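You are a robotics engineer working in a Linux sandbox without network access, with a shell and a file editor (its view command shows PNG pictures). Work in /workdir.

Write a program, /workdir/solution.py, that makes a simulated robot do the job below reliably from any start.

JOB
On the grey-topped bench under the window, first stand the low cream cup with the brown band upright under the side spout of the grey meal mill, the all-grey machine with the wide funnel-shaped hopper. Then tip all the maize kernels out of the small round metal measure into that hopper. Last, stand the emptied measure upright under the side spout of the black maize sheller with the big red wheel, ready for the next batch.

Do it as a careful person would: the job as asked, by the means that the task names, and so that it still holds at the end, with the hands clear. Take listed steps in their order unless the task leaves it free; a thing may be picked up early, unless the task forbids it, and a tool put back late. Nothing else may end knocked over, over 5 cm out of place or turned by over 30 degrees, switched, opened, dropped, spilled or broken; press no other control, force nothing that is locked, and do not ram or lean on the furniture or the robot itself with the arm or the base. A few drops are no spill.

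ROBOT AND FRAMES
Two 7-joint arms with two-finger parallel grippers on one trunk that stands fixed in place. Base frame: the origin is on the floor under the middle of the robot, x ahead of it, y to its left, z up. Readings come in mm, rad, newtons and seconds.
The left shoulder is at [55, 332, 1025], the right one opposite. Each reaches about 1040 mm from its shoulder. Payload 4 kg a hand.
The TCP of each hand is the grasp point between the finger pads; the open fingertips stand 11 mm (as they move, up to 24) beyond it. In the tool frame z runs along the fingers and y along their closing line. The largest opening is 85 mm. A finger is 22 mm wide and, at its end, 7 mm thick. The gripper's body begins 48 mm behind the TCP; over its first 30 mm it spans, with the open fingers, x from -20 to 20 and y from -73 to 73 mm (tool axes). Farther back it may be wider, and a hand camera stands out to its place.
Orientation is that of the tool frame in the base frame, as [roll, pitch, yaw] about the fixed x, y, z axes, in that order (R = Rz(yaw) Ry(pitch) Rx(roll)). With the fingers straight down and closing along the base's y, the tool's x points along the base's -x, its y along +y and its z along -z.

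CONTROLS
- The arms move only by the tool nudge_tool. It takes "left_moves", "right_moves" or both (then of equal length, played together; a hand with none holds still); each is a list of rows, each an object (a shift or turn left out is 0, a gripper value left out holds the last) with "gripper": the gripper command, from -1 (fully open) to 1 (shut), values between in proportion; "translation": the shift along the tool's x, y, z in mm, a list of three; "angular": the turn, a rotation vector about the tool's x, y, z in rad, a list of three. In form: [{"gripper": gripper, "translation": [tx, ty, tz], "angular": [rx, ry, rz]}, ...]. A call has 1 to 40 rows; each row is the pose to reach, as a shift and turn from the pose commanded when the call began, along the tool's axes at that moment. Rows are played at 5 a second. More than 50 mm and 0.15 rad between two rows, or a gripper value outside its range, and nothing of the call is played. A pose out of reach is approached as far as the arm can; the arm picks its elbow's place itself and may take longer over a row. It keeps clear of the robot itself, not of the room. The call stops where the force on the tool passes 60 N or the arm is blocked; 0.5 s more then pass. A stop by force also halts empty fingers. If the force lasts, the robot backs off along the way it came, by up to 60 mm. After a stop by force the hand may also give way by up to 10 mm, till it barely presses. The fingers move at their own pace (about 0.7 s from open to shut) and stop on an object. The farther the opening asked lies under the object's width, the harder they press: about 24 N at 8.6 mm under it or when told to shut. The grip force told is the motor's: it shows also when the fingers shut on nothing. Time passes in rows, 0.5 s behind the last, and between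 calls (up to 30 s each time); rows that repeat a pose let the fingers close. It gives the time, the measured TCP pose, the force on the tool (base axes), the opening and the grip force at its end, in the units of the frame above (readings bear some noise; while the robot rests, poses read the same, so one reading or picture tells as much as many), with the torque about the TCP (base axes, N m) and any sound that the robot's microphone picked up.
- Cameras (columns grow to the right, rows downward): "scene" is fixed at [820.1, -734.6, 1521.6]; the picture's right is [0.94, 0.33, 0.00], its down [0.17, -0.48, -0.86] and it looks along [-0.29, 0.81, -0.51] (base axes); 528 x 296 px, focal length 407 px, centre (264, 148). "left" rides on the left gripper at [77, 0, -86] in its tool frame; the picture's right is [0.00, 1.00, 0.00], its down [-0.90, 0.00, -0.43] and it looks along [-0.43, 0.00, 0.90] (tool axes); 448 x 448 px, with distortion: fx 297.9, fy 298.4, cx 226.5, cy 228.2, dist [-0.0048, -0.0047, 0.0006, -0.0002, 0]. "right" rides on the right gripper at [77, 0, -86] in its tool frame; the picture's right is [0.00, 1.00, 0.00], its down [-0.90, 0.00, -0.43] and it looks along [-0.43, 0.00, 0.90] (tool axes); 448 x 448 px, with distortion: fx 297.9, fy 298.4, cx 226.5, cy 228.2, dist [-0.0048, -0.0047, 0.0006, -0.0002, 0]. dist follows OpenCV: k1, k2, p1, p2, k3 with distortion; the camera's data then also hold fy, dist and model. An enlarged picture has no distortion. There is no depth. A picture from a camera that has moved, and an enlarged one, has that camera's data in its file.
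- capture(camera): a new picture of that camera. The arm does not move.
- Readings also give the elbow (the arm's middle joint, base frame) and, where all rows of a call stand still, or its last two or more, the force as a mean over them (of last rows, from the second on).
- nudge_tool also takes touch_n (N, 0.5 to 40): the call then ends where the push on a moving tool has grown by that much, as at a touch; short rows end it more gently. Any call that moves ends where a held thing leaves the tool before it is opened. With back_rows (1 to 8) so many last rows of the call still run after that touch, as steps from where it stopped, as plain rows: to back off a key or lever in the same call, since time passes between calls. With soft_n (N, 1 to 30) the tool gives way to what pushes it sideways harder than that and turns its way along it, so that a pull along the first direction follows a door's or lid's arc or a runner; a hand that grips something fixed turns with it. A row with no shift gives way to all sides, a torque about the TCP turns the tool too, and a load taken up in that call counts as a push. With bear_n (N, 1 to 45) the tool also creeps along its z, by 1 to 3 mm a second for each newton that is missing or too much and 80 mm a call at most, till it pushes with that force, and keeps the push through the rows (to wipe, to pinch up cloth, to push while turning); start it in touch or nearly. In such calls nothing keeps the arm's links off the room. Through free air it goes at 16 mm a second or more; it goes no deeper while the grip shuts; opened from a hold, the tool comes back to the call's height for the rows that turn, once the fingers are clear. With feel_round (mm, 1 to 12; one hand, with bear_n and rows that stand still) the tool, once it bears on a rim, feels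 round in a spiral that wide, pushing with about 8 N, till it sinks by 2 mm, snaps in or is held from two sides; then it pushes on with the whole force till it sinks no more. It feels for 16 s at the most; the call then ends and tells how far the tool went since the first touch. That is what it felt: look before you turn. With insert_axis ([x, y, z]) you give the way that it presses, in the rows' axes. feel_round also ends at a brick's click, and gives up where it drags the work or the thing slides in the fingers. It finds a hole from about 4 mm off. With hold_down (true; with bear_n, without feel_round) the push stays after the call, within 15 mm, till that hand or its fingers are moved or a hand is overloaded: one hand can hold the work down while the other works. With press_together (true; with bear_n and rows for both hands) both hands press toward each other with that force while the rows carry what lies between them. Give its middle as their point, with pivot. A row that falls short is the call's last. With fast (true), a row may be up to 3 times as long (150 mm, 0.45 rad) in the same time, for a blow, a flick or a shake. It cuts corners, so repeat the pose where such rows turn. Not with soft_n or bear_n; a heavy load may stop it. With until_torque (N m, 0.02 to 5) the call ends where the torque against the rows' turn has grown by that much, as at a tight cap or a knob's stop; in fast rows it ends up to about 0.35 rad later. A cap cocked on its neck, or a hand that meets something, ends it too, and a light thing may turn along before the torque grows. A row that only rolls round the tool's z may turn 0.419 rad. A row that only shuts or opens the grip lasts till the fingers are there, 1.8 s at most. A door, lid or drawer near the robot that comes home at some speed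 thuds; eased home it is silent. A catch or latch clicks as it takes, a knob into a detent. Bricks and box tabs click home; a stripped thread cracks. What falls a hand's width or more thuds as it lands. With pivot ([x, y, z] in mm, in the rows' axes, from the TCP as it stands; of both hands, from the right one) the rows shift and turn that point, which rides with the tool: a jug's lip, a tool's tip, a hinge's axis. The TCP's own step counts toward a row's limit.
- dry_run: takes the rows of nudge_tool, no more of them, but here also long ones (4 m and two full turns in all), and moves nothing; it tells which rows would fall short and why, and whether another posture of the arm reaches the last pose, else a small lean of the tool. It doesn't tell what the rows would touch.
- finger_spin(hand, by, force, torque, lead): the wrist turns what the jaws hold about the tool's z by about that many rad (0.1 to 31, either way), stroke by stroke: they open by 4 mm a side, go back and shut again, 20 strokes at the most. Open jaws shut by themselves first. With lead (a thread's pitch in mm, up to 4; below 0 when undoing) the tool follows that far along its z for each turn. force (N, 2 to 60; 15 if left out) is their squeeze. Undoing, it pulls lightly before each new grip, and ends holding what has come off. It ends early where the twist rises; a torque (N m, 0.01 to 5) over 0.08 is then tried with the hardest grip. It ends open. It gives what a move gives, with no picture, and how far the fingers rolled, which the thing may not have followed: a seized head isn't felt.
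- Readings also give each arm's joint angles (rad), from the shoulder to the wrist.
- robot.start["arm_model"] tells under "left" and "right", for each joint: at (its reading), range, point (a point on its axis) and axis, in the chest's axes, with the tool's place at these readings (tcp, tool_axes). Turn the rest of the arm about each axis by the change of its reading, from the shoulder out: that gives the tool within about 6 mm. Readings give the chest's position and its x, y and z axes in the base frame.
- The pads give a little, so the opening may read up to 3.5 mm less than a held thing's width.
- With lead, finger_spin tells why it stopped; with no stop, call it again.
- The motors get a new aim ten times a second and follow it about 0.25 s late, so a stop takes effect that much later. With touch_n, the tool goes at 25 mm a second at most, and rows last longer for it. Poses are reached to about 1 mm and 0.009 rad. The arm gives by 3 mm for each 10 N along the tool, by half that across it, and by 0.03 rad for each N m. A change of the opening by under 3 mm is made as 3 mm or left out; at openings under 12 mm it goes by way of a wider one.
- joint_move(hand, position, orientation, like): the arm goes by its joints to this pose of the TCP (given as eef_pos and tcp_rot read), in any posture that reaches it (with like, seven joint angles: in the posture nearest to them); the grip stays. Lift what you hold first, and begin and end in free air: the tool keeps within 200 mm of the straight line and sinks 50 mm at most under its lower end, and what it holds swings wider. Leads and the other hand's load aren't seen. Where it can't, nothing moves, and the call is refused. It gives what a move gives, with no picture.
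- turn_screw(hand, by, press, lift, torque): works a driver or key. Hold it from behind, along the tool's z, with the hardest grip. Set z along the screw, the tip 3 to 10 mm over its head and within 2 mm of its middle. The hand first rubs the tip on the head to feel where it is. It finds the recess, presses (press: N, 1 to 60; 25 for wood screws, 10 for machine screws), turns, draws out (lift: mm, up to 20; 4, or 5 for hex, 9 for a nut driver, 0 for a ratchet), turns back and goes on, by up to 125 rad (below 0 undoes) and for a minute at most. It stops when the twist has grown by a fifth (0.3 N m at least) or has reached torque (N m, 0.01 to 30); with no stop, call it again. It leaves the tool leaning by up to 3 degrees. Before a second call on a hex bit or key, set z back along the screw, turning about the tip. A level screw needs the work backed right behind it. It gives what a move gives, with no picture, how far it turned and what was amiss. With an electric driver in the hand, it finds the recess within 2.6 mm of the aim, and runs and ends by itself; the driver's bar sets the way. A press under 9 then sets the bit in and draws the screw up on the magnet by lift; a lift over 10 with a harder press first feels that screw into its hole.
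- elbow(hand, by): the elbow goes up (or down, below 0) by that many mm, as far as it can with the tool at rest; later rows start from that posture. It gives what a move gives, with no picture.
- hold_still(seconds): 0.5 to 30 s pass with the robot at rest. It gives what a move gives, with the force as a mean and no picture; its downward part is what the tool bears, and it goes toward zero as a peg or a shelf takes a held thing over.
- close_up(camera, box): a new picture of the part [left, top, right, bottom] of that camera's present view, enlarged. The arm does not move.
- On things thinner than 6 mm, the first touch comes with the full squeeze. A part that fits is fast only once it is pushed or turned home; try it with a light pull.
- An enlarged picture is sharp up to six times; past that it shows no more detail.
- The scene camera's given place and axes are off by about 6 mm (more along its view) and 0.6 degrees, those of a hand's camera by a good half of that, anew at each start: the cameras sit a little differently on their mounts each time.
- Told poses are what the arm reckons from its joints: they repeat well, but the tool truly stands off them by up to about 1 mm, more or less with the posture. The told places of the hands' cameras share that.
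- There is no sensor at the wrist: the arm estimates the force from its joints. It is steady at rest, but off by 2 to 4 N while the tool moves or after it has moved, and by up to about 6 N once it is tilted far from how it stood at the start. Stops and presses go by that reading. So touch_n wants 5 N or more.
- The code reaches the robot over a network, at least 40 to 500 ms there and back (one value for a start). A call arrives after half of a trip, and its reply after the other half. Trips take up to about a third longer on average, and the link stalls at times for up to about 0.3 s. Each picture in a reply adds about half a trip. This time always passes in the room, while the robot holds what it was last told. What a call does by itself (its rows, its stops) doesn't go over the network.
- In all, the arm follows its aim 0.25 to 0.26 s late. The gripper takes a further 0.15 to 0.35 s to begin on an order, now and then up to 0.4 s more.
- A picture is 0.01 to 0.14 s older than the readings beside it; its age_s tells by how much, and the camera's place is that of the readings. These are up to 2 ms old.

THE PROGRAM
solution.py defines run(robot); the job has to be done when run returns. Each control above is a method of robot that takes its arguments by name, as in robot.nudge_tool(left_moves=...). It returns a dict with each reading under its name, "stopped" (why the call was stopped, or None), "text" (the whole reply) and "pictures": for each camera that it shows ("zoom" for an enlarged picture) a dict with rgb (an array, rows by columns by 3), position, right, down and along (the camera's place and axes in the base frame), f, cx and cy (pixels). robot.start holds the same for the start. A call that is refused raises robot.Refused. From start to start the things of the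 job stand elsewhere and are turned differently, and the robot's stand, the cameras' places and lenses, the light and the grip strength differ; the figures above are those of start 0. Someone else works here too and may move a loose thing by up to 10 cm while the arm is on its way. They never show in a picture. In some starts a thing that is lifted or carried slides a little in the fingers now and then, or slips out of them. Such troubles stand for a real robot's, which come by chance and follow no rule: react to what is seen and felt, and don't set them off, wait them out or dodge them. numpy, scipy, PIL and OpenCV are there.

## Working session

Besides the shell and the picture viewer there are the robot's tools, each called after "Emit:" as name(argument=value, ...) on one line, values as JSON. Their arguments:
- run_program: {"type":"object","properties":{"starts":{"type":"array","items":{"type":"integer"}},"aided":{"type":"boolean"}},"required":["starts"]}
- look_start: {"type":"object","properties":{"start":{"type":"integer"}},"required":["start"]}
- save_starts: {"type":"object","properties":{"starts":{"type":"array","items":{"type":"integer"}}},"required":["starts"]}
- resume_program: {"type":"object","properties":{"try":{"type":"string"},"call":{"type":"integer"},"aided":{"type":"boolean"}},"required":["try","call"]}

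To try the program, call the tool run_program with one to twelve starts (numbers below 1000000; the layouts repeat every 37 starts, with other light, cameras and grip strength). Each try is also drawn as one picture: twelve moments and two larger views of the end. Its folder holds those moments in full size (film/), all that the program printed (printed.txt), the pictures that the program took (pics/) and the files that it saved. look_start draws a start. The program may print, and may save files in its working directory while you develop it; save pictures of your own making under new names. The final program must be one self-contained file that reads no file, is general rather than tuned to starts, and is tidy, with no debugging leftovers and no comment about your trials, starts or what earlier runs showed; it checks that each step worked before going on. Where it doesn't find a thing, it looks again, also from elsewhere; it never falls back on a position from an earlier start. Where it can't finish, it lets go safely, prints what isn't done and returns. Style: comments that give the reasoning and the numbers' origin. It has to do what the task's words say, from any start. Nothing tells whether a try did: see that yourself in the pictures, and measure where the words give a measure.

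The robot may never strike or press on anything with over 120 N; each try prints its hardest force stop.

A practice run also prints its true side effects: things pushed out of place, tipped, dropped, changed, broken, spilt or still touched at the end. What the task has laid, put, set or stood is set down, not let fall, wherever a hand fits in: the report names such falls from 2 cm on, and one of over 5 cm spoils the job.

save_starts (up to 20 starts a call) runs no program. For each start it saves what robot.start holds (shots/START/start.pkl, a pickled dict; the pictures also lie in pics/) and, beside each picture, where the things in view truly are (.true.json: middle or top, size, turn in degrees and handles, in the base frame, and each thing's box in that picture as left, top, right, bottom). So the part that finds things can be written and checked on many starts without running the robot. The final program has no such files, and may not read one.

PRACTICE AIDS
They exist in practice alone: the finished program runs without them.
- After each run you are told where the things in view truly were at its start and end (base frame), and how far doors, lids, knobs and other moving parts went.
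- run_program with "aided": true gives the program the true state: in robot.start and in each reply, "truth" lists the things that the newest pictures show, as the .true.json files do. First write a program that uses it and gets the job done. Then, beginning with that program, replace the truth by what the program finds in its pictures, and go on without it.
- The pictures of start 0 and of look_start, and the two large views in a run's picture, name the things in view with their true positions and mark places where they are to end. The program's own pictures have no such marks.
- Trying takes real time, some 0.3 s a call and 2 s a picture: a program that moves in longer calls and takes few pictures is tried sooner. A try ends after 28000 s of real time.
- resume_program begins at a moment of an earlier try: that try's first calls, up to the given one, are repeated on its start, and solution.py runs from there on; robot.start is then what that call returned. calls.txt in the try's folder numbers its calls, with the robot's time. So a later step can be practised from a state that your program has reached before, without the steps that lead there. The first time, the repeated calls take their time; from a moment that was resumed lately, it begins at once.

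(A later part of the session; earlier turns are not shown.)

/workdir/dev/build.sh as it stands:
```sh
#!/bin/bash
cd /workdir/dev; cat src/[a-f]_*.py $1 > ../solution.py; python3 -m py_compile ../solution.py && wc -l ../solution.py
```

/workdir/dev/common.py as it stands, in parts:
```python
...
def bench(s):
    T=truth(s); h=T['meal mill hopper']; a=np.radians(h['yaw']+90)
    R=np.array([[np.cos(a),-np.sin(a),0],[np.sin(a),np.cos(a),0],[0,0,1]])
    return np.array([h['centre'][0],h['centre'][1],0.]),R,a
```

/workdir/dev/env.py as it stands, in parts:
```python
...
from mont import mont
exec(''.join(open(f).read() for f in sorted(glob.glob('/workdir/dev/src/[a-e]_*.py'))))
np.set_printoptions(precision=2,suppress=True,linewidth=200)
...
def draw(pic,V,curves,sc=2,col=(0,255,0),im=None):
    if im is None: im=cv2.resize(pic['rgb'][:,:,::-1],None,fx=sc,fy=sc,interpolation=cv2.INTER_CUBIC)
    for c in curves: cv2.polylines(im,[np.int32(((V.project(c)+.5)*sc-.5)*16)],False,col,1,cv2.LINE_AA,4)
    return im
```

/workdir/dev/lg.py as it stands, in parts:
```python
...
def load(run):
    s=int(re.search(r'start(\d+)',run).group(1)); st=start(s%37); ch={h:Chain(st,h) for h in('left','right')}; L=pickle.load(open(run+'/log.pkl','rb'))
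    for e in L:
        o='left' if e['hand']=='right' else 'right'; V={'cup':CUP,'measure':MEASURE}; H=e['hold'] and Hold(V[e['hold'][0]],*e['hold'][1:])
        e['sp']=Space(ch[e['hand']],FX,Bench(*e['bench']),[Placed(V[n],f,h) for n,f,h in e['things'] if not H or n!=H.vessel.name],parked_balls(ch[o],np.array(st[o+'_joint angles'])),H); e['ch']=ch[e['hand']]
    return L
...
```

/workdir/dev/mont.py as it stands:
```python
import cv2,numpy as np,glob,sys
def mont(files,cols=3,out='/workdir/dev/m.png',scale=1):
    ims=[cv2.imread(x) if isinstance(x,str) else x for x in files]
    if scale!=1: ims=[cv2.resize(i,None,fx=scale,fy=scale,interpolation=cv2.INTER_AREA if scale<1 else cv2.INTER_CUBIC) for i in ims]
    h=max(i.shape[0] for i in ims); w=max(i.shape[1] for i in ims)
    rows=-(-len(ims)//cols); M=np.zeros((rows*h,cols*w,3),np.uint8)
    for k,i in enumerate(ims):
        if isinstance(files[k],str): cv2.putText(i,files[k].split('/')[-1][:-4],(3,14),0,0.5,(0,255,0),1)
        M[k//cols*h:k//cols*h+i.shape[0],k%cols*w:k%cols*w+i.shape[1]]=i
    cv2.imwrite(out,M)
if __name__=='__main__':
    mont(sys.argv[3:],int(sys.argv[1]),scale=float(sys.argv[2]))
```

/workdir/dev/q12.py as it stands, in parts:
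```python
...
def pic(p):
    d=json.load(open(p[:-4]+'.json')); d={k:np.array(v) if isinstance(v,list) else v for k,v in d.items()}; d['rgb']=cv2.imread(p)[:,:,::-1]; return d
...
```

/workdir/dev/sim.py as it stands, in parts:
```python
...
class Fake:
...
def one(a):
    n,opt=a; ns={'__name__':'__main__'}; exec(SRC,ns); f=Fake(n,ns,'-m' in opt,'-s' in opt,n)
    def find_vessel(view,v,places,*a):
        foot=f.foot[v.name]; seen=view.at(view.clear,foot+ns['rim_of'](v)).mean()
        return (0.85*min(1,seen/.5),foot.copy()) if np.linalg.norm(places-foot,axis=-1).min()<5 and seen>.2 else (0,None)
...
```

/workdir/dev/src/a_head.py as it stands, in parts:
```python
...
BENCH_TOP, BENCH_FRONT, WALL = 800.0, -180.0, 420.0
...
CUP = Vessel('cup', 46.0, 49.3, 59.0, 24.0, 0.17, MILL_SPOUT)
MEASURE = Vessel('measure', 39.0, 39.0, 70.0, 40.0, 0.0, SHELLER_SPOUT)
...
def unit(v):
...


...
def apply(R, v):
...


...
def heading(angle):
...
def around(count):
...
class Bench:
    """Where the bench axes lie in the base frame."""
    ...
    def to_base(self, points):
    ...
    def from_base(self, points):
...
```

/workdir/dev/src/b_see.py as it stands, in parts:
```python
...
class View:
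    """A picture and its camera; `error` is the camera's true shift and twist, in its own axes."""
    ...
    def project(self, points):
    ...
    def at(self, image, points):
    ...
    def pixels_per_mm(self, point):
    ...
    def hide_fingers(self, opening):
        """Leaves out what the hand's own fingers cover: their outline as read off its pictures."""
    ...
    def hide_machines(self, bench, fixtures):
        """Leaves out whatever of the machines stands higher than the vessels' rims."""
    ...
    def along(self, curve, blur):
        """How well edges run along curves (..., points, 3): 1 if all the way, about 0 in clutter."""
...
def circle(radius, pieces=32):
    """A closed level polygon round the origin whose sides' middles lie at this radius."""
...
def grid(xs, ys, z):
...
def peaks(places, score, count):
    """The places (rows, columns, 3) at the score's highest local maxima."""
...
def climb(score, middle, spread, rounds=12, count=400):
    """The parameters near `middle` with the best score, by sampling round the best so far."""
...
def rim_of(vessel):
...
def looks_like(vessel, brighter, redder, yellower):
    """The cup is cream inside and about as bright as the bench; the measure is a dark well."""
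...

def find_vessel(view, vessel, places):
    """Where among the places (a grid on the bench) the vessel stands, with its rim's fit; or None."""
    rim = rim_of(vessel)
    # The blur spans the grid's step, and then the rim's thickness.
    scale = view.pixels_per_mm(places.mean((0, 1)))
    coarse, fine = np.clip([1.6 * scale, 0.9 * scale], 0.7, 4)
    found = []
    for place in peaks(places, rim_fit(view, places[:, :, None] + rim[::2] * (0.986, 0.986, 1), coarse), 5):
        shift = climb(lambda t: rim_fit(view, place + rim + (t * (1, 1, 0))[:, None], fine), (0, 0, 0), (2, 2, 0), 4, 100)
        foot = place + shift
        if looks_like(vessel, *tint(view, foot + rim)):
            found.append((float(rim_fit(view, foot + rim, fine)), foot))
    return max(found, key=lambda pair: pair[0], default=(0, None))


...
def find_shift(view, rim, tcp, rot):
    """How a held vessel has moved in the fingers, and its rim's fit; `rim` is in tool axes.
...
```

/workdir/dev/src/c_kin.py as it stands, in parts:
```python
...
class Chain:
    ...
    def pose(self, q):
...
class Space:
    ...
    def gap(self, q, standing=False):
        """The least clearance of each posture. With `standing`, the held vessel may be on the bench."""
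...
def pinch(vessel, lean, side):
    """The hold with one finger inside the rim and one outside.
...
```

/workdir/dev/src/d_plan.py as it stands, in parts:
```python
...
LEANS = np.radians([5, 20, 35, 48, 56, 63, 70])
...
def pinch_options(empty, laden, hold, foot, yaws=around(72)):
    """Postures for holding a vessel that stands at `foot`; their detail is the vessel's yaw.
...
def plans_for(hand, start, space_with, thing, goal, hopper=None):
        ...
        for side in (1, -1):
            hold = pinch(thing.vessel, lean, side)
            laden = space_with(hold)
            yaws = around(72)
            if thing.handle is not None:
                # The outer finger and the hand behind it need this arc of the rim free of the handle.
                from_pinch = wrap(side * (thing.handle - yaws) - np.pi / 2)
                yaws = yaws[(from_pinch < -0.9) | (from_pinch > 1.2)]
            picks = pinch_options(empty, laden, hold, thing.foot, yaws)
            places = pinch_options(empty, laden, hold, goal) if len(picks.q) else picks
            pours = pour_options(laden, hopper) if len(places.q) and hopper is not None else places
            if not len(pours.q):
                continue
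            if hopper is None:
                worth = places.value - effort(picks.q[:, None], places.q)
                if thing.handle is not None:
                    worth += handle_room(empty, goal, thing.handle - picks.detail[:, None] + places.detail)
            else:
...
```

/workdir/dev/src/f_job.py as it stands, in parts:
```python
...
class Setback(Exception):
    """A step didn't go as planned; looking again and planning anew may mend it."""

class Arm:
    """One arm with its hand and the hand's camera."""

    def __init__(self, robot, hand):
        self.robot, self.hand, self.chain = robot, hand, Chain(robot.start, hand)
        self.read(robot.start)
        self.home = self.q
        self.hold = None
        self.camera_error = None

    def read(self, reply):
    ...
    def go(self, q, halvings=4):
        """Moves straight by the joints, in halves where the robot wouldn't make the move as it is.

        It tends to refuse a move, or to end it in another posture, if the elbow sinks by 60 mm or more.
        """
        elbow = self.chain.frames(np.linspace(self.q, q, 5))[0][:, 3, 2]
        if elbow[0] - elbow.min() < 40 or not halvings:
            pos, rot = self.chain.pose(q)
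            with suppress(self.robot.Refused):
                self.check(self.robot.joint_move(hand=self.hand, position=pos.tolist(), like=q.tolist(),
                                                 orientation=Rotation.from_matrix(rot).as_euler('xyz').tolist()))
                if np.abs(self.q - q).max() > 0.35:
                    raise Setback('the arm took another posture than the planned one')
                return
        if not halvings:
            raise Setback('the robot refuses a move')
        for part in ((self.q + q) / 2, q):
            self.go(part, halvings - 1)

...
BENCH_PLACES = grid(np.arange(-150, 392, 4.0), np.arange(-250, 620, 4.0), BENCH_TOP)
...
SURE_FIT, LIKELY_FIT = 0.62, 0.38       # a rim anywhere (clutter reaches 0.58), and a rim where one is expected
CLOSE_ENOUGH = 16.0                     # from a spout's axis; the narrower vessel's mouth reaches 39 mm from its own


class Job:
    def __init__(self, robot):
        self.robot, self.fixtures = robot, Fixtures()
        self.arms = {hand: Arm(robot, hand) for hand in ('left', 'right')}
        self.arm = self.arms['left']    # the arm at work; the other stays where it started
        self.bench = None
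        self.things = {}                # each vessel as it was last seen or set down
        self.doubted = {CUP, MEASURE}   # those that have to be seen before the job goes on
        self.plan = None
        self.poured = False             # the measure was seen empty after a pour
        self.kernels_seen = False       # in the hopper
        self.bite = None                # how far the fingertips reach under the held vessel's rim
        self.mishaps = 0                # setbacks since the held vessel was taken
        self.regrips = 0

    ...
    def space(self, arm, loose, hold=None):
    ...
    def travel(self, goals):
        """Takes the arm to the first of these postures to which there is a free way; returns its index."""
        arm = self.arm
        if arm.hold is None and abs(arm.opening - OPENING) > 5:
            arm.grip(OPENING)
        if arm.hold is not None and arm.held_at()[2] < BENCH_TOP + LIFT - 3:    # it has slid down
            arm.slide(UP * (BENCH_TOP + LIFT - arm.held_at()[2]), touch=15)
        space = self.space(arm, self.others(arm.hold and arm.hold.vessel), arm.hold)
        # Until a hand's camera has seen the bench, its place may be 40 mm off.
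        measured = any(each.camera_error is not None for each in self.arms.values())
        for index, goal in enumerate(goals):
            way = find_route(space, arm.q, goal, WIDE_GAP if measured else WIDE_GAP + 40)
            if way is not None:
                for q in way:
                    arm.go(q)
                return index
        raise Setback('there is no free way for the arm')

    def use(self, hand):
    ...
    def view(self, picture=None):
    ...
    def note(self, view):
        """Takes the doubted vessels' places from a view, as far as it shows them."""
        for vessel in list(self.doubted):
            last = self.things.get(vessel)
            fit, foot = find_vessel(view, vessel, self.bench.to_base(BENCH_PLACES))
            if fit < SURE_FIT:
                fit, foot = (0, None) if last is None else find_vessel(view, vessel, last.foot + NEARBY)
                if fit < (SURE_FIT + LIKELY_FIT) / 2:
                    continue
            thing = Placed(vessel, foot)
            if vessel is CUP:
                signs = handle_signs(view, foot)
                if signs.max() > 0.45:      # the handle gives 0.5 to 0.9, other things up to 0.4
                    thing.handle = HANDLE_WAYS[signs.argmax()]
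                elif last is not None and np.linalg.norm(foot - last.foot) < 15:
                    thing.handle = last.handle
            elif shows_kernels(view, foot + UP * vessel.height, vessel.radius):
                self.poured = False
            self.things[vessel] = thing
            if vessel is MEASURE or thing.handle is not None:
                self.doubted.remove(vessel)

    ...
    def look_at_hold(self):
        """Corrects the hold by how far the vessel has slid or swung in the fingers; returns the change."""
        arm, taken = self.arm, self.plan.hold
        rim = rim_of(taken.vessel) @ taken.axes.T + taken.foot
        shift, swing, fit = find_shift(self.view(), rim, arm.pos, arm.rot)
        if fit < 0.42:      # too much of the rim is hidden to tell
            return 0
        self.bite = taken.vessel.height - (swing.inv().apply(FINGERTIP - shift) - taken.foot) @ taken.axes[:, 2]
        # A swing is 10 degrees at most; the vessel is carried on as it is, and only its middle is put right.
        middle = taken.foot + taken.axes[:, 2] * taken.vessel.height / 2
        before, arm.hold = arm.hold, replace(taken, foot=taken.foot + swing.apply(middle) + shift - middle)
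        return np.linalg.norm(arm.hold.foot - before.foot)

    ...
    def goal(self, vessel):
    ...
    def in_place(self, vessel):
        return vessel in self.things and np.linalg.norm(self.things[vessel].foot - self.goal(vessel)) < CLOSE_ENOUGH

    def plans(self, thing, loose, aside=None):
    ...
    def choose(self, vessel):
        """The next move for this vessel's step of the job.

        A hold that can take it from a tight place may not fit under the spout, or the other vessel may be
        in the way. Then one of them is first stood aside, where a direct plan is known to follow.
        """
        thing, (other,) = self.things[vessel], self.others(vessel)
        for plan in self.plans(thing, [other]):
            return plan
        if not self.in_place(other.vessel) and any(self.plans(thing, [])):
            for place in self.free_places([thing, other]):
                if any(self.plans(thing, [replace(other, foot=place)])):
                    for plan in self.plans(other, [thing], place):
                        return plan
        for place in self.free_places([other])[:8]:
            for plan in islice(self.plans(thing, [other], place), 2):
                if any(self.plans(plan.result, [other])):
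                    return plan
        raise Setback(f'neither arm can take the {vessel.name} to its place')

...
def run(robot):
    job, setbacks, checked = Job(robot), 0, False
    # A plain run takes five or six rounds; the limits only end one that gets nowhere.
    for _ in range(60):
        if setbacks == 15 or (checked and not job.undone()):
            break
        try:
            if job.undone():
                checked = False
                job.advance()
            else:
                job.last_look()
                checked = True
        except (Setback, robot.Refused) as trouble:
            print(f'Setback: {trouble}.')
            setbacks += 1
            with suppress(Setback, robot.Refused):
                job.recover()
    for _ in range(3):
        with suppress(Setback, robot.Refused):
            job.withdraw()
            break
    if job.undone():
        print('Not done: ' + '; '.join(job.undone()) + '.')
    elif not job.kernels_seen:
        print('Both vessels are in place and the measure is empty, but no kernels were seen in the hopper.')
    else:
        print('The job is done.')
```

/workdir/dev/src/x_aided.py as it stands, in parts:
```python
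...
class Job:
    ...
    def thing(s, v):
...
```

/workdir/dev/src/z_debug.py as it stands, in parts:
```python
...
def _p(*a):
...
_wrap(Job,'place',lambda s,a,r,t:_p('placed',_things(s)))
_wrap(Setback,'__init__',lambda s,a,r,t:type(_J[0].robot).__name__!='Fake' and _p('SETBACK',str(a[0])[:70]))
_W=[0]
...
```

View /workdir/dev/m.png

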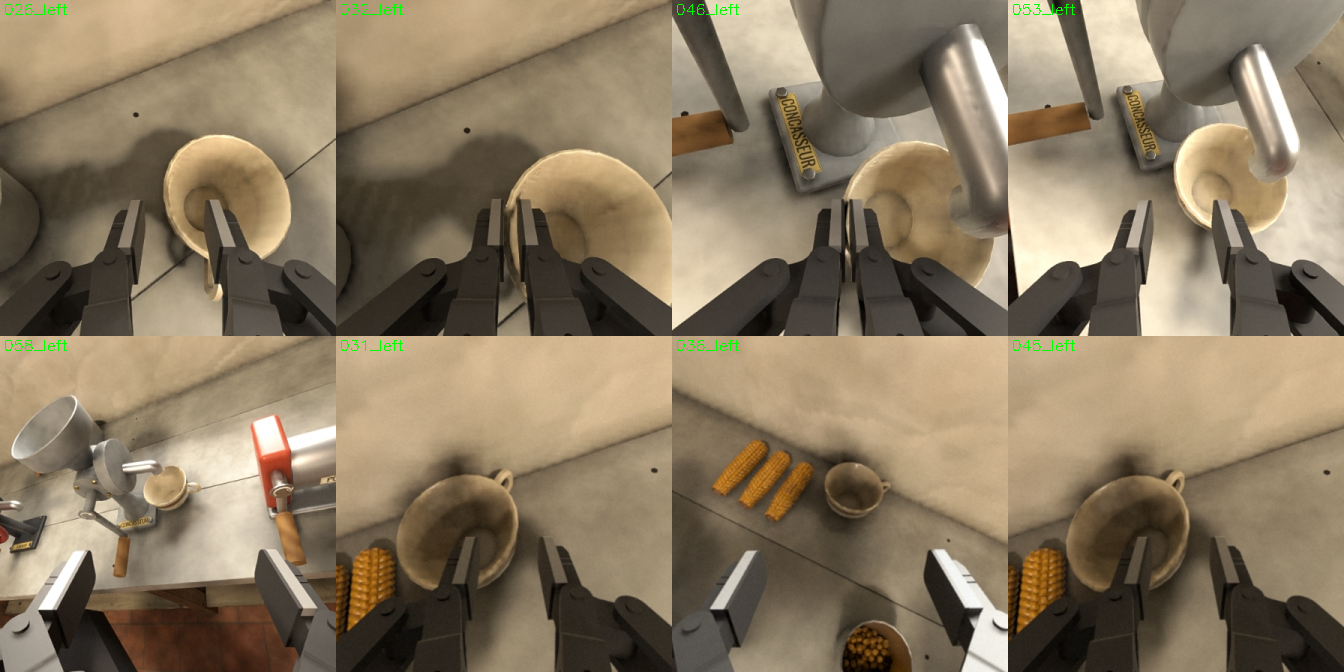

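```bash
cd /workdir/dev; cat > q13.py <<'E'
from q12 import *
def inhand(run):
    L=load(run); C=[l.split() for l in open(run+'/calls.txt')]; P=[p for p in sorted(glob.glob(run+'/pics/*.png')) if '/000_' not in p]
    caps=[i for i,c in enumerate(C) if c[3]=='capture']; seen=None
    for i,p in zip(caps,P):
        t=float(C[i][1]); prev=[e for e in L if e['t1']<=t+.01 and e['t']<t]; nxt=[e for e in L if e['t1']>t]
        if not prev or not nxt or 'scene' in p: continue
        h=prev[-1]['hand']; k=[c[3] for c in C[i-4:i]]
        if k[-1]=='joint_move' and prev[-1]['hold'] and 'err' not in prev[-1]: e=prev[-1]
        elif k==['nudge_tool']*4 and nxt[0]['hold'] and not prev[-1]['hold']: e=nxt[0]
        else: continue
        e0=next(x for x in L if x['hand']==h); p0,R0=e0['ch'].pose(e0['q0']); a=pic(f'{run}/pics/000_{h}.png'); b=pic(p)
        A0,A=(np.array([x[n] for n in('right','down','along')]).T for x in(a,b)); rot=A@A0.T@R0; pos=b['position']-rot@R0.T@(a['position']-p0)
        v={'cup':CUP,'measure':MEASURE}[e['hold'][0]]
        H=min((pinch(v,l,s) for l in LEANS for s in(1,-1)),key=lambda H:np.abs(H.axes-e['hold'][2]).sum())
        yield dict(p=p,pic=b,pos=pos,rot=rot,H=(v.name,H.foot,H.axes),bench=e['bench'],w=prev[-1].get('w',8) if e is prev[-1] else 8.5,stage='lift' if e is not prev[-1] else 'low' if pos[2]<950 else 'high')
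if __name__=='__main__':
    D=[d for run in sorted(glob.glob('../runs/019*')+glob.glob('../runs/020*')+glob.glob('../runs/015*')) for d in inhand(run)]
    pickle.dump(D,open('inhand.pkl','wb')); print(len(D)); out=[]
    for d in D:
        v={'cup':CUP,'measure':MEASURE}[d['H'][0]]; V=View(d['pic']); V.hide_fingers(d['w']); V.hide_machines(Bench(*d['bench']),FX)
        rim=rim_of(v)@d['H'][2].T+d['H'][1]; sh,sw,fit=find_shift(V,rim,d['pos'],d['rot']); m=(sw.apply(rim)+sh)@d['rot'].T+d['pos']
        if fit<.5:
            print(d['p'][12:-4],v.name[0],d['stage'],d['w'],f'{fit:.2f}',sh.round(),np.degrees(sw.as_rotvec()).round(),f'vis {V.at(V.clear,m).mean():.2f}')
            im=draw(dict(rgb=np.uint8(d['pic']['rgb']*(.55+.45*V.clear[...,None]))),V,[m],1); im=draw(None,V,[rim@d['rot'].T+d['pos']],1,(0,0,255),im); out.append(im[120:])
    mont(out[:24],6,scale=.5)
E
python3 q13.py
```

```text
140
start20/pics/083_right c low 3.3 0.47 [-1. -3.  7.] [ 0.  4. -3.] vis 0.42
start20/pics/103_right m lift 8.5 0.14 [10.  1.  3.] [-0.  3. -2.] vis 0.49
start20/pics/111_right m high 4.8 0.19 [-2. -2.  1.] [1. 0. 2.] vis 0.42
start20/pics/131_right m high 4.5 0.20 [-4.  0. -4.] [-1. -6.  2.] vis 0.39
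start20/pics/139_right m low 3.9 0.02 [ 1. -0.  1.] [0. 2. 0.] vis 0.48
start24/pics/105_right m lift 8.5 0.23 [-9. -1. -4.] [  0. -21.   3.] vis 0.36
start24/pics/122_right m lift 8.5 0.00 [-2. -1.  0.] [ 1. -2.  0.] vis 0.48
start24/pics/133_right m low 8.4 0.02 [-2. -0.  0.] [ 1. -3.  0.] vis 0.48
start24/pics/148_right m lift 8.5 0.05 [ 6. -1.  4.] [ 1.  6. -1.] vis 0.55
start24/pics/164_right m lift 8.5 0.04 [3. 0. 0.] [-1.  7.  0.] vis 0.54
start24/pics/171_right m high 6.8 0.24 [-0. -1.  5.] [1. 3. 3.] vis 0.48
start24/pics/189_right m high 2.8 0.25 [-0. -2.  4.] [1. 4. 3.] vis 0.50
start24/pics/197_right m low 2.8 0.01 [ 1.  0. -1.] [-0.  1. -0.] vis 0.52
start24/pics/210_right m lift 8.5 0.35 [1. 0. 9.] [ 2. -2.  1.] vis 0.21
start24/pics/212_right m low 5.3 0.47 [ 0. -1.  8.] [ 2. -1. -0.] vis 0.36
start234/pics/073_left m lift 8.5 0.10 [-4. -0. -2.] [-1.  4.  0.] vis 0.48
start234/pics/078_left m high 8.0 0.15 [-10.   1.  -9.] [ -2. -19.   2.] vis 0.39
start234/pics/107_left m high 8.0 0.04 [-2. -2. -2.] [-0.  3.  1.] vis 0.48
start234/pics/120_left m low 6.8 0.01 [-2. -1. -1.] [ 1. -4.  0.] vis 0.48
start236/pics/039_right c low 3.1 0.33 [-4. -2.  1.] [-1.  8. -1.] vis 0.33
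start236/pics/055_right m lift 8.5 0.09 [-8. -3. -3.] [  2. -12.   3.] vis 0.36
start236/pics/077_right m lift 8.5 0.35 [-3. -6.  2.] [ 4. -8.  5.] vis 0.42
start236/pics/082_right m high 9.2 0.24 [8. 1. 3.] [-0. 12.  0.] vis 0.58
start236/pics/113_right m high 8.8 0.24 [8. 1. 2.] [-0. 14. -0.] vis 0.58
start236/pics/124_right m low 8.2 0.01 [-3.  0. -5.] [-1. -2. -0.] vis 0.45
start237/pics/042_right c low 8.2 0.47 [ 4. -1.  4.] [-2. -3.  0.] vis 0.39
start237/pics/068_right m lift 8.5 0.16 [ 8.  4. -1.] [-2.  5. -2.] vis 0.45
start237/pics/072_right m high 8.9 0.11 [-0. -0.  4.] [ 2. -3.  1.] vis 0.52
start237/pics/107_right m high 4.3 0.11 [1. 0. 4.] [ 2. -4.  1.] vis 0.52
start237/pics/118_right m low 2.6 0.00 [ 1.  1. -0.] [-1. -0.  0.] vis 0.51
start238/pics/070_right c lift 8.5 0.48 [-1. -2.  1.] [-0.  1.  3.] vis 0.43
start238/pics/083_right c low 9.2 0.38 [-1. -1. -1.] [-1.  2.  3.] vis 0.33
start238/pics/114_left m lift 8.5 0.17 [-3. -2.  7.] [4. 1. 2.] vis 0.52
start238/pics/120_left m low 5.2 0.06 [ 3. -1.  3.] [ 1.  7. -2.] vis 0.55
start238/pics/137_left m lift 8.5 0.25 [ 5.  2. -2.] [-2. -3. -2.] vis 0.50
start238/pics/142_left m high 9.2 0.10 [ 6. -2.  4.] [ 1.  3. -1.] vis 0.38
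start238/pics/169_left m high 8.5 0.11 [ 5. -1.  3.] [ 1.  3. -1.] vis 0.38
start238/pics/179_left m low 8.5 0.06 [-4.  1. -6.] [-2. -4.  1.] vis 0.45
start239/pics/052_left c low 9.2 0.42 [-1. -2.  4.] [-2. -3.  2.] vis 0.34
start239/pics/075_left m lift 8.5 0.04 [ 2.  0. -1.] [-1.  3. -0.] vis 0.52
start239/pics/080_left m high 8.0 0.10 [6. 1. 3.] [-0.  6. -1.] vis 0.40
start239/pics/108_left m high 7.6 0.09 [ 6. -1.  5.] [ 1.  2. -1.] vis 0.41
start239/pics/117_left m low 7.6 0.03 [-4.  1. -3.] [-2. -1.  1.] vis 0.45
start240/pics/042_right c low 8.4 0.34 [ 2.  3. -0.] [-2.  2.  1.] vis 0.31
start240/pics/059_right m lift 8.5 0.17 [ 1. -0. -1.] [ 1. -7. -2.] vis 0.39
start240/pics/064_right m high 8.4 0.24 [-1.  0.  1.] [ 1. -5. -1.] vis 0.45
start240/pics/095_right m high 8.4 0.26 [ 2. -1.  4.] [ 3.  1. -2.] vis 0.49
start240/pics/110_right m low 8.0 0.04 [ 1.  3. -1.] [-1.  0. -1.] vis 0.39
start241/pics/058_right c low 6.4 0.42 [-1.  2. -0.] [-1.  2. -0.] vis 0.36
start241/pics/074_right m lift 8.5 0.13 [-1.  1. -2.] [-0. -9. -2.] vis 0.45
start241/pics/092_right m lift 8.5 0.19 [ 0.  3. -3.] [-1. -5. -1.] vis 0.44
start241/pics/096_right m high 4.8 0.12 [-1. -0.  2.] [ 2. -0. -0.] vis 0.50
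start241/pics/129_right m high 4.8 0.13 [0. 0. 2.] [ 2. -4. -0.] vis 0.50
start241/pics/139_right m low 4.8 0.02 [ 2.  2. -2.] [-1.  1. -2.] vis 0.52
start243/pics/046_left c low 8.0 0.37 [-4. -3.  3.] [-1. -1.  2.] vis 0.33
start243/pics/076_left m lift 8.5 0.10 [-0.  1. -1.] [-1.  0.  2.] vis 0.48
start243/pics/081_left m high 8.8 0.00 [-3. -1.  1.] [1. 0. 1.] vis 0.30
start243/pics/109_left m high 8.3 0.01 [-2. -1.  1.] [ 1. -1.  1.] vis 0.30
start243/pics/120_left m low 8.3 0.01 [ 1. -1.  1.] [ 1. -1. -0.] vis 0.55
start244/pics/054_left c low 7.6 0.35 [-3.  3.  2.] [-1. -2.  1.] vis 0.30
start244/pics/077_left m lift 8.5 0.00 [ 1. -0.  1.] [ 0.  1. -1.] vis 0.52
start244/pics/082_left m high 8.4 0.18 [ 9.  4. -0.] [-2.  2. -1.] vis 0.52
start244/pics/113_left m high 8.7 0.18 [ 9.  3. -3.] [-2.  0. -2.] vis 0.45
start244/pics/124_left m low 8.7 -0.00 [-4.  1. -5.] [-2. -3.  1.] vis 0.45
start247/pics/054_left c low 6.8 0.31 [-5.  2. -0.] [-0.  2. -0.] vis 0.28
start247/pics/079_left m lift 8.5 0.04 [-1. -2.  4.] [3. 0. 1.] vis 0.52
start247/pics/083_left m high 5.3 0.16 [ 6.  0. -0.] [-1.  5.  0.] vis 0.55
start247/pics/117_left m high 2.7 0.18 [ 7.  1. -1.] [-1.  3.  0.] vis 0.55
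start247/pics/128_left m low 2.7 0.01 [-4. -1. -2.] [ 1. -8.  1.] vis 0.42
start248/pics/046_left c low 9.3 0.45 [-1. -1.  2.] [ 1.  0. -0.] vis 0.41
start248/pics/070_left m lift 8.5 0.10 [-1.  3. -0.] [-0.  1.  0.] vis 0.52
start248/pics/075_left m high 9.0 0.12 [ 6. -1.  4.] [ 1.  3. -1.] vis 0.40
start248/pics/103_left m high 9.0 0.12 [ 6. -1.  4.] [ 1.  3. -1.] vis 0.42
start248/pics/113_left m low 9.0 0.02 [-3.  1. -2.] [-1. -2.  1.] vis 0.45
start250/pics/046_left c low 3.1 0.35 [-5.  4.  7.] [4. 9. 0.] vis 0.27
start252/pics/038_left c low 7.3 0.36 [-2.  2.  3.] [-0. -0.  2.] vis 0.36
start252/pics/063_left m lift 8.5 0.07 [-3.  0. -3.] [-0. -8.  0.] vis 0.44
start252/pics/068_left m high 9.2 0.18 [ 9.  3. -3.] [-3.  2. -1.] vis 0.45
start252/pics/101_left m high 9.2 0.18 [ 9.  3. -0.] [-2.  1. -2.] vis 0.49
start252/pics/111_left m low 9.2 0.01 [-6. -2. -2.] [ 1. -7.  0.] vis 0.42
start253/pics/054_left c low 7.6 0.43 [ 3. -1.  5.] [-0. -1.  2.] vis 0.36
start253/pics/079_left m lift 8.5 0.16 [10.  1.  3.] [-0.  3. -3.] vis 0.50
start253/pics/085_left m high 8.4 0.08 [-6.  0. -3.] [ 1. -7. -1.] vis 0.30
start253/pics/116_left m high 8.4 0.10 [-4.  3. -4.] [-2. -4. -0.] vis 0.30
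start253/pics/127_left m low 8.0 0.02 [ 2. -0.  2.] [ 0.  4. -0.] vis 0.48
start254/pics/192_left c low 7.2 0.43 [-0.  0.  1.] [ 0. -2. -1.] vis 0.38
start254/pics/210_left m lift 8.5 0.08 [11.  1.  2.] [-1.  4. -2.] vis 0.61
start254/pics/216_left m high 9.2 0.10 [ 5. -0.  3.] [ 1.  3. -1.] vis 0.37
start254/pics/242_left m high 9.2 0.10 [ 5. -0.  3.] [ 1.  3. -1.] vis 0.37
start254/pics/250_left m low 9.2 0.05 [-9. -2. -0.] [ 1. -7.  3.] vis 0.39
start255/pics/047_left c low 6.3 0.23 [-2. -1.  8.] [ 4. -3.  0.] vis 0.18
start255/pics/077_left m lift 8.5 0.07 [-1.  2. -6.] [-3. -6. -1.] vis 0.39
start255/pics/082_left m high 7.9 0.21 [ 8.  2. -1.] [-1.  0. -3.] vis 0.49
start255/pics/113_left m high 5.9 0.23 [ 9.  4. -0.] [-3. -0. -1.] vis 0.47
start255/pics/124_left m low 5.6 0.03 [-0.  1. -1.] [-1.  0. -0.] vis 0.50
start256/pics/076_left m lift 8.5 0.25 [-3. -0. -0.] [ 1. -9.  2.] vis 0.45
start256/pics/080_left m high 9.6 0.19 [ 1.  1. -5.] [-1.  4. -2.] vis 0.52
start256/pics/117_left m high 9.6 0.19 [ 3.  2. -4.] [ 1. -4. -4.] vis 0.50
start256/pics/125_left m low 9.6 0.00 [-7. -0. -2.] [-0. -7.  1.] vis 0.42
start257/pics/053_left c low 7.5 0.24 [-4. -0.  5.] [ 2. -1.  1.] vis 0.18
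start257/pics/080_left m lift 8.5 0.17 [1. 3. 9.] [ 3.  4. -1.] vis 0.58
start257/pics/085_left m high 8.5 0.13 [ 5. -2.  4.] [ 2.  2. -1.] vis 0.37
start257/pics/113_left m high 6.0 0.14 [ 5. -2.  4.] [ 2.  3. -1.] vis 0.37
start258/pics/052_left c low 8.8 0.39 [-4.  1.  0.] [-1.  1. -0.] vis 0.31
start258/pics/076_left m lift 8.5 0.12 [-5.  2. -7.] [-2. -4. -1.] vis 0.39
start258/pics/081_left m high 8.8 0.15 [-4. -1.  1.] [ 1. -6.  1.] vis 0.45
start258/pics/114_left m high 8.5 0.13 [-4. -0.  2.] [ 2. -6. -1.] vis 0.45
start258/pics/122_left m low 8.5 0.01 [-2. -0. -0.] [ 1. -3. -0.] vis 0.50
start260/pics/073_left m lift 8.5 0.17 [-7. -3.  7.] [ 5. -5.  3.] vis 0.48
start260/pics/078_left m low 4.5 0.01 [-1.  1. -0.] [0. 3. 2.] vis 0.50
start260/pics/139_left m low 8.7 0.43 [1. 2. 0.] [ 1. -4. -1.] vis 0.27
```

View /workdir/dev/m.png

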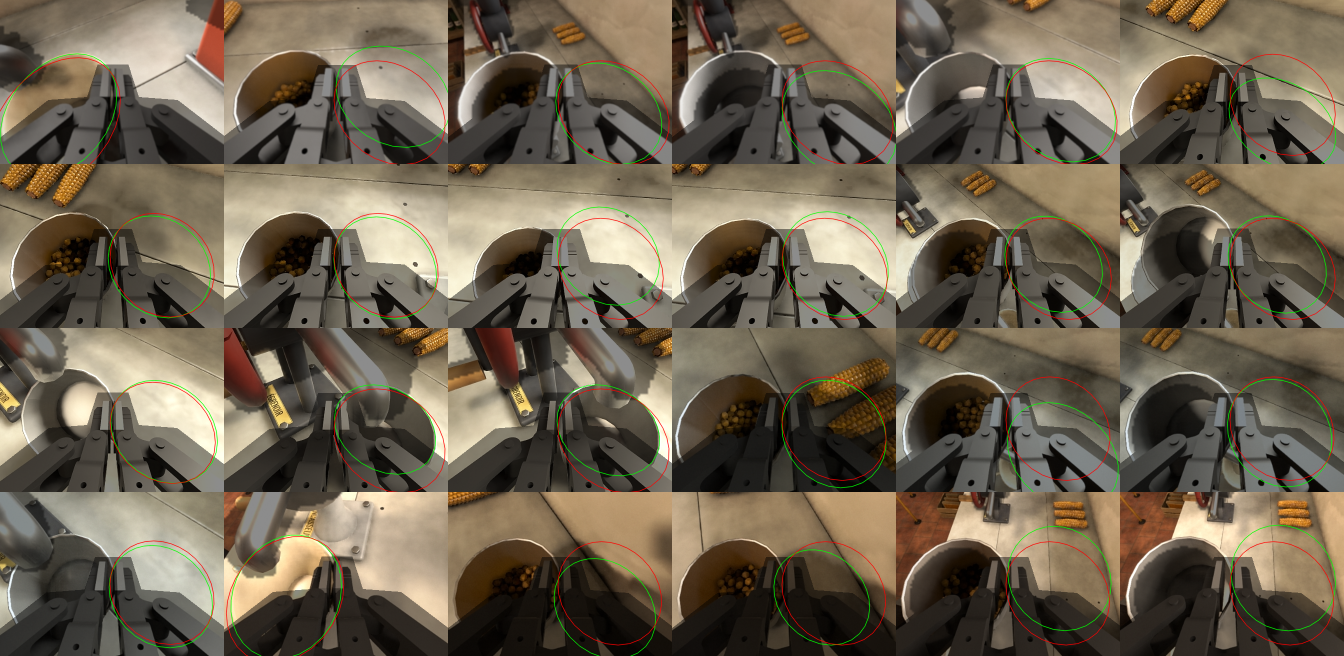

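```bash
cd /workdir/dev; python3 - <<'E'
s=open('q13.py').read()
s=s.replace("key=lambda H:np.abs(H.axes-e['hold'][2]).sum())","key=lambda H:np.abs(H.axes-e['hold'][2]).sum()+abs(H.foot[1]-e['hold'][1][1])/100)")
s=s[:s.index("; out=[]")]+"\n"
open('q13.py','w').write(s)
E
python3 q13.py; cat > q14.py <<'E'
from q12 import *
D=pickle.load(open('inhand.pkl','rb'))
def prep(d,machines=True):
    v={'cup':CUP,'measure':MEASURE}[d['H'][0]]; V=View(d['pic']); V.hide_fingers(d['w'])
    if machines: V.hide_machines(Bench(*d['bench']),FX)
    return v,V,rim_of(v)@d['H'][2].T+d['H'][1]
def show(d,V,rim,m):
    im=draw(dict(rgb=np.uint8(d['pic']['rgb']*(.7+.3*V.clear[...,None]))),V,[m],1); im=draw(None,V,[rim@d['rot'].T+d['pos']],1,(0,0,255),im)
    return im[150:,:260] if d['H'][1][1]<0 else im[150:,188:]
if __name__=='__main__':
  out=[]; F={}
  for d in D:
    v,V,rim=prep(d); sh,sw,fit=find_shift(V,rim,d['pos'],d['rot']); m=(sw.apply(rim)+sh)@d['rot'].T+d['pos']; F.setdefault((v.name,d['stage']),[]).append(fit)
    if v is CUP and d['stage']=='low': out.append(show(d,V,rim,m))
  for k in F: print(k,np.percentile(F[k],[0,10,50,100]))
  mont(out[:24],8,scale=.65)
E
python3 q14.py
```

```text
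140
('cup', 'lift') [0.48 0.53 0.6  0.7 ]
('cup', 'low') [0.23 0.31 0.42 0.67]
('measure', 'lift') [0.35 0.71 0.76 0.83]
('measure', 'high') [0.31 0.48 0.75 0.84]
('measure', 'low') [0.34 0.42 0.56 0.83]
```

View /workdir/dev/m.png

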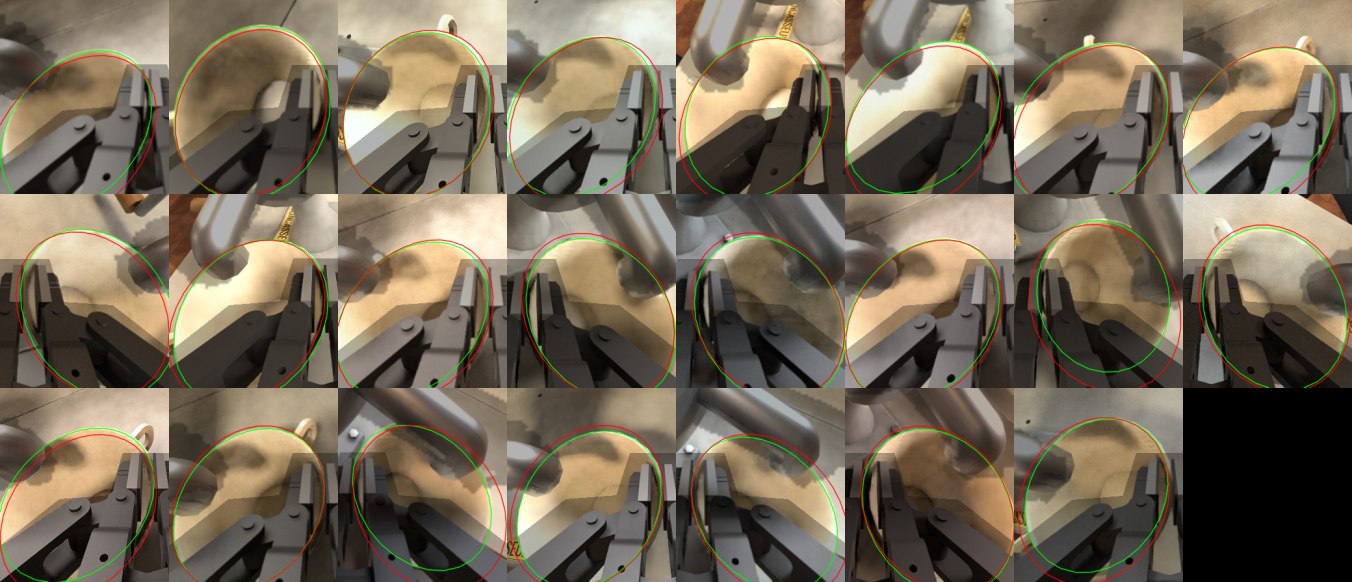

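```bash
cd /workdir/dev; cat > ed.py <<'E'
def sub(f,a,b,n=1):
    f='/workdir/dev/src/'+{'a':'a_head','b':'b_see','c':'c_kin','d':'d_plan','e':'e_look','f':'f_job','z':'z_debug'}[f]+'.py'
    s=open(f).read(); assert s.count(a)==n,(f,a,s.count(a)); open(f,'w').write(s.replace(a,b))
def span(f,a,b,new):
    f='/workdir/dev/src/'+{'a':'a_head','b':'b_see','c':'c_kin','d':'d_plan','e':'e_look','f':'f_job','z':'z_debug'}[f]+'.py'
    s=open(f).read(); assert s.count(a)==1,(a,s.count(a)); i=s.index(a); j=len(s) if b is None else s.index(b,i); open(f,'w').write(s[:i]+new+s[j:])
E
python3 - <<'E'
from ed import *
# A
sub('b','''def find_vessel(view, vessel, places):
    """Where among the places (a grid on the bench) the vessel stands, with its rim's fit; or None."""
''','''def find_vessel(view, vessel, places, expected=True):
    """Where among the places (a grid on the bench) the vessel stands, with its rim's fit; or None.

    Colour helps to pick it out of a whole bench. Where it is `expected`, shade would only mislead.
    """
''')
sub('b',"        if looks_like(vessel,","        if expected or looks_like(vessel,")
sub('f',"self.bench.to_base(BENCH_PLACES))","self.bench.to_base(BENCH_PLACES), expected=False)")
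# B
sub('d',"            picks = pinch_options(empty, laden, hold, thing.foot, yaws)\n","            picks = pinch_options(empty, empty, hold, thing.foot, yaws)     # it has room where it stands\n")
# C
sub('f',"""CLOSE_ENOUGH = 16.0                     # from a spout's axis; the narrower vessel's mouth reaches 39 mm from its own
""","""# A spout is 20 mm across and the narrower mouth 76 mm, so all falls in up to 28 mm off the spout's axis.
# A vessel is put right from 15 mm on, provided that it can be taken again.
WELL_UNDER, STILL_UNDER = 15.0, 26.0
""")
sub('f',"""        self.plan = None
""","""        self.leeway = {CUP: WELL_UNDER, MEASURE: WELL_UNDER}
        self.plan = None
""")
sub('f',"""        return vessel in self.things and np.linalg.norm(self.things[vessel].foot - self.goal(vessel)) < CLOSE_ENOUGH
""","""        thing = self.things.get(vessel)
        return thing is not None and np.linalg.norm(thing.foot - self.goal(vessel)) < self.leeway[vessel]
""")
sub('f',"""            return plan
        if not self.in_place(other.vessel) and""","""            return plan
        if self.leeway[vessel] < np.linalg.norm(thing.foot - self.goal(vessel)) < STILL_UNDER:
            self.leeway[vessel] = STILL_UNDER + 2
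            raise Replan
        if not self.in_place(other.vessel) and""")
# D, E
sub('f','''class Arm:
''','''class Replan(Setback):
    """Nothing went wrong, but the rest of the step has to be planned from how things are now."""


class Arm:
''')
sub('f',"""                if np.abs(self.q - q).max() > 0.35:
""","""                if np.abs(self.q - q).max() > 0.7:
""")
sub('f',"""                for q in way:
                    arm.go(q)
                return index
        raise Setback('there is no free way for the arm')
""","""                self.follow(way, space)
                return index
        raise Setback('there is no free way for the arm')

    def follow(self, way, space):
        arm = self.arm
        for before, q in zip([arm.q] + way, way):
            # Where two joints' axes line up the arm may share a turn between them in its own way.
            planned, actual = (space.gap(np.linspace(start, q, 16)).min() for start in (before, arm.q))
            if actual < min(planned - 4, 0.6 * planned, 20):
                raise Replan
            arm.go(q)
            # A vessel that slides changes how much of its curved wall lies between the pads.
            if arm.hold is not None and abs(arm.opening - self.opening_seen) > 0.7 and self.look_at_hold() > 5:
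                raise Replan
""")
sub('f',"""        self.mishaps = 0 ""","""        self.opening_seen = None        # the fingers' opening at the last look at the held vessel
        self.mishaps = 0 """)
sub('f',"""        arm, taken = self.arm, self.plan.hold
""","""        arm, taken = self.arm, self.plan.hold
        self.opening_seen = arm.opening
""")
sub('f',"""        except (Setback, robot.Refused) as trouble:""","""        except Replan:
            continue
        except (Setback, robot.Refused) as trouble:""")
sub('f',"range(60)","range(80)")
sub('z',"_p('SETBACK',str(a[0])[:70])","_p('SETBACK',str(a[0])[:70] if a else 'replan')")
E
sed -i 's/def find_vessel(view,v,places,\*a):/def find_vessel(view,v,places,*a,**k):/' sim.py
./build.sh src/z_debug.py; python3 sim.py 4 28; python3 - <<'E'
from lg import *
L=load('../runs/020_start257'); k=[i for i,e in enumerate(L) if 'err' in e][0]
for e in L[k-2:k+1]:
    P,R=e['ch'].pose(np.linspace(e['q0'],e['q1'],5)); print(round(e['t'],1),round(e['t1'],1),e.get('w'),Bench(*e['bench']).from_base(P+R@e['hold'][1]).round().astype(int).tolist(),e['sp'].gap(np.linspace(e['q0'],e['q1'],5)).round())
print(len([e for e in L if e['t']<152]))
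E
grep -n " 15[01]\.[0-9] s" ../runs/020_start257/calls.txt; python3 mont.py 4 0.7 $(ls ../runs/020_start257/pics/*left.png | sed -n 11,18p)
```

```text
1526 ../solution.py
4  cpu13 T177 z[38, 367] r 57 45; meas r 63 66
28  cpu14 T193 z[130, 367] l 49 35; meas l 56 58
142.6 144.2 6.0 [[-58, -51, 1118], [-52, -46, 1112], [-48, -42, 1108], [-45, -40, 1107], [-43, -39, 1108]] [38. 34. 32. 33. 36.]
144.2 149.0 6.0 [[-40, -40, 1108], [-29, -5, 1104], [-19, 31, 1102], [-12, 67, 1101], [-6, 103, 1101]] [36. 32. 29. 28. 31.]
149.0 151.0 0.0 [[-6, 103, 1101], [-13, 113, 1084], [-20, 124, 1069], [-27, 135, 1056], [-34, 147, 1044]] [31. 20. 20. 30. 43.]
63
94:94 151.0 s joint_move
95:95 151.9 s nudge_tool
```

View /workdir/dev/m.png

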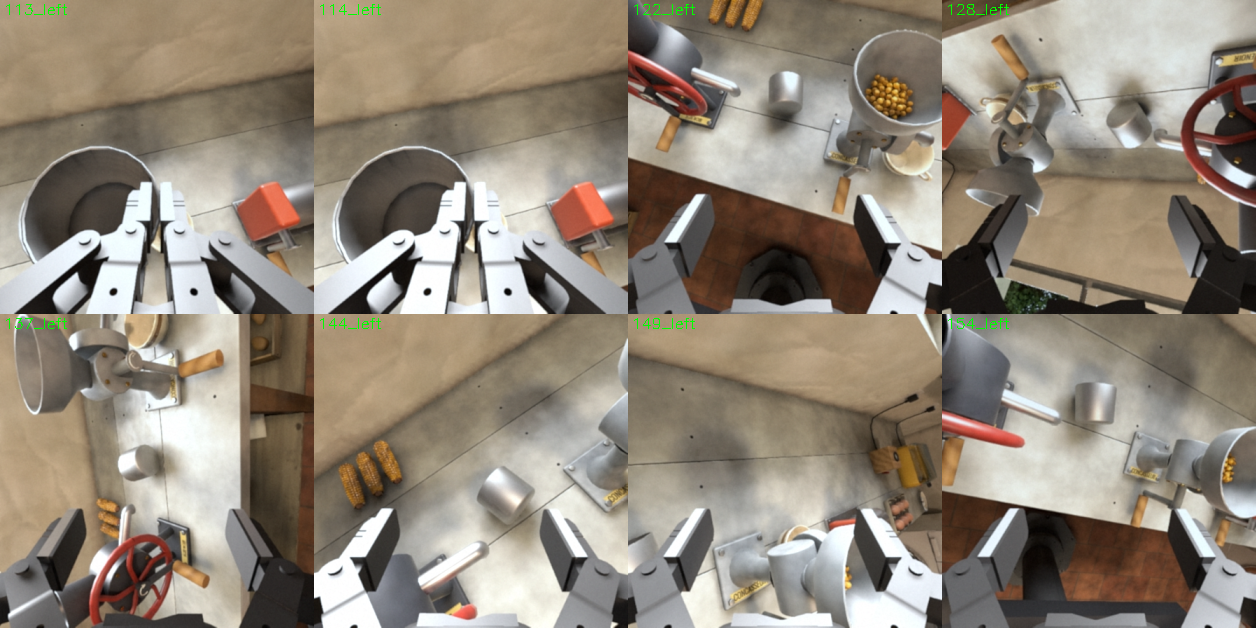

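```bash
cd /workdir/dev; cat > q15.py <<'E'
from q12 import *
def lying_fit(view, poses, blur, parts=False):
    """poses (n,3): x,y,heading of middle"""
    middle=np.c_[poses[:,:2],np.full(len(poses),BENCH_TOP+MEASURE.foot)]
    axis=heading(poses[:,2]); sight=view.eye-middle
    lengthwise=(sight*axis).sum(1,keepdims=True); axis=axis*np.sign(lengthwise+1e-9)
    across=sight-np.abs(lengthwise)*axis; front=unit(across); side=np.cross(axis,front)
    edge=np.arccos(np.clip(MEASURE.foot/np.linalg.norm(across,axis=1,keepdims=True),0,1))
    def on(angle,height):
        angle,height=np.broadcast_arrays(angle,height)
        return middle[:,None]+MEASURE.foot*(np.cos(angle)[...,None]*front[:,None]+np.sin(angle)[...,None]*side[:,None])+height[...,None]*axis[:,None]
    half=MEASURE.height/2; span=np.linspace(-1,1,9)
    curves=np.stack([on(edge*span,half),on(edge*span,-half),on(np.pi+(np.pi-edge)*span,half),on(edge,half*span),on(-edge,half*span)],1)
    f=view.along(curves,blur)
    if parts: return curves,f
    return f.mean(1)
def find_lying(view,places):
    scale=view.pixels_per_mm(places.mean((0,1))); coarse,fine=np.clip([2.5*scale,.9*scale],.7,4)
    flat=places.reshape(-1,3); ways=around(32)[:16]
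    fits=np.array([lying_fit(view,np.c_[flat[:,:2],np.full(len(flat),w)],coarse) for w in ways])
    poses=np.c_[flat[:,:2],ways[fits.argmax(0)]].reshape(places.shape); found=[]
    for p in peaks(poses,fits.max(0).reshape(places.shape[:2]),5):
        p=climb(lambda t:lying_fit(view,t,fine),p,(3,3,.1),6,150); found.append((lying_fit(view,p[None],fine)[0],p))
    return sorted(found,key=lambda x:-x[0])
if __name__=='__main__':
    run='../runs/020_start257'; L=load(run); B=Bench(*L[-1]['bench']); T=np.array([715,129,840.]); PL=B.to_base(grid(np.arange(-150,392,7.),np.arange(-250,620,7.),BENCH_TOP)); out=[]; R=[]
    for p in sorted(glob.glob(run+'/pics/*.png')):
        if int(os.path.basename(p).split('_')[0])<120 or 'scene' in p: continue
        V=View(pic(p)); V.hide_fingers(85); V.hide_machines(B,FX); t=time.time(); F=find_lying(V,PL)
        good=[f for f in F if np.linalg.norm(f[1][:2]-T[:2])<18]; bad=[f for f in F if np.linalg.norm(f[1][:2]-T[:2])>=18]
        vis=V.at(V.clear,T+circle(45)).mean(); R.append((vis,good[0][0] if good else 0,bad[0][0],time.time()-t))
        if good and vis>.9:
            q=good[0][1]; c,f=lying_fit(V,q[None],1,True); u=V.project(T).astype(int); s=int(80*V.pixels_per_mm(T)); im=np.pad(pic(p)['rgb'][:,:,::-1],((200,200),(200,200),(0,0)))[u[1]+200-s:u[1]+200+s,u[0]+200-s:u[0]+200+s]
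            im=cv2.resize(im,(130,130),interpolation=cv2.INTER_CUBIC); d=unit(V.eye-T); cv2.putText(im,f'{good[0][0]:.2f} {d[0]:.1f} {np.degrees(q[2])%180:.0f}',(2,12),0,.4,(0,255,0)); out.append((d[0],im))
    R=np.array(R); v=R[:,0]>.9; print(len(R),v.sum(),np.sort(R[v,1]).round(2),np.sort(R[:,2])[-12:].round(2),R[:,3].mean())
    mont([i for _,i in sorted(out,key=lambda x:x[0])],10)
E
python3 q15.py
```

```text
114 56 [0.   0.   0.   0.   0.   0.3  0.34 0.35 0.37 0.4  0.42 0.42 0.43 0.44 0.45 0.47 0.47 0.5  0.5  0.5  0.5  0.5  0.5  0.51 0.51 0.51 0.52 0.52 0.53 0.53 0.53 0.53 0.54 0.54 0.54 0.55 0.55 0.55 0.56
 0.56 0.56 0.57 0.58 0.58 0.58 0.6  0.6  0.6  0.6  0.6  0.6  0.6  0.61 0.64 0.65 0.68] [0.53 0.53 0.53 0.54 0.55 0.55 0.55 0.56 0.56 0.57 0.57 0.58] 0.9972376718855741
```

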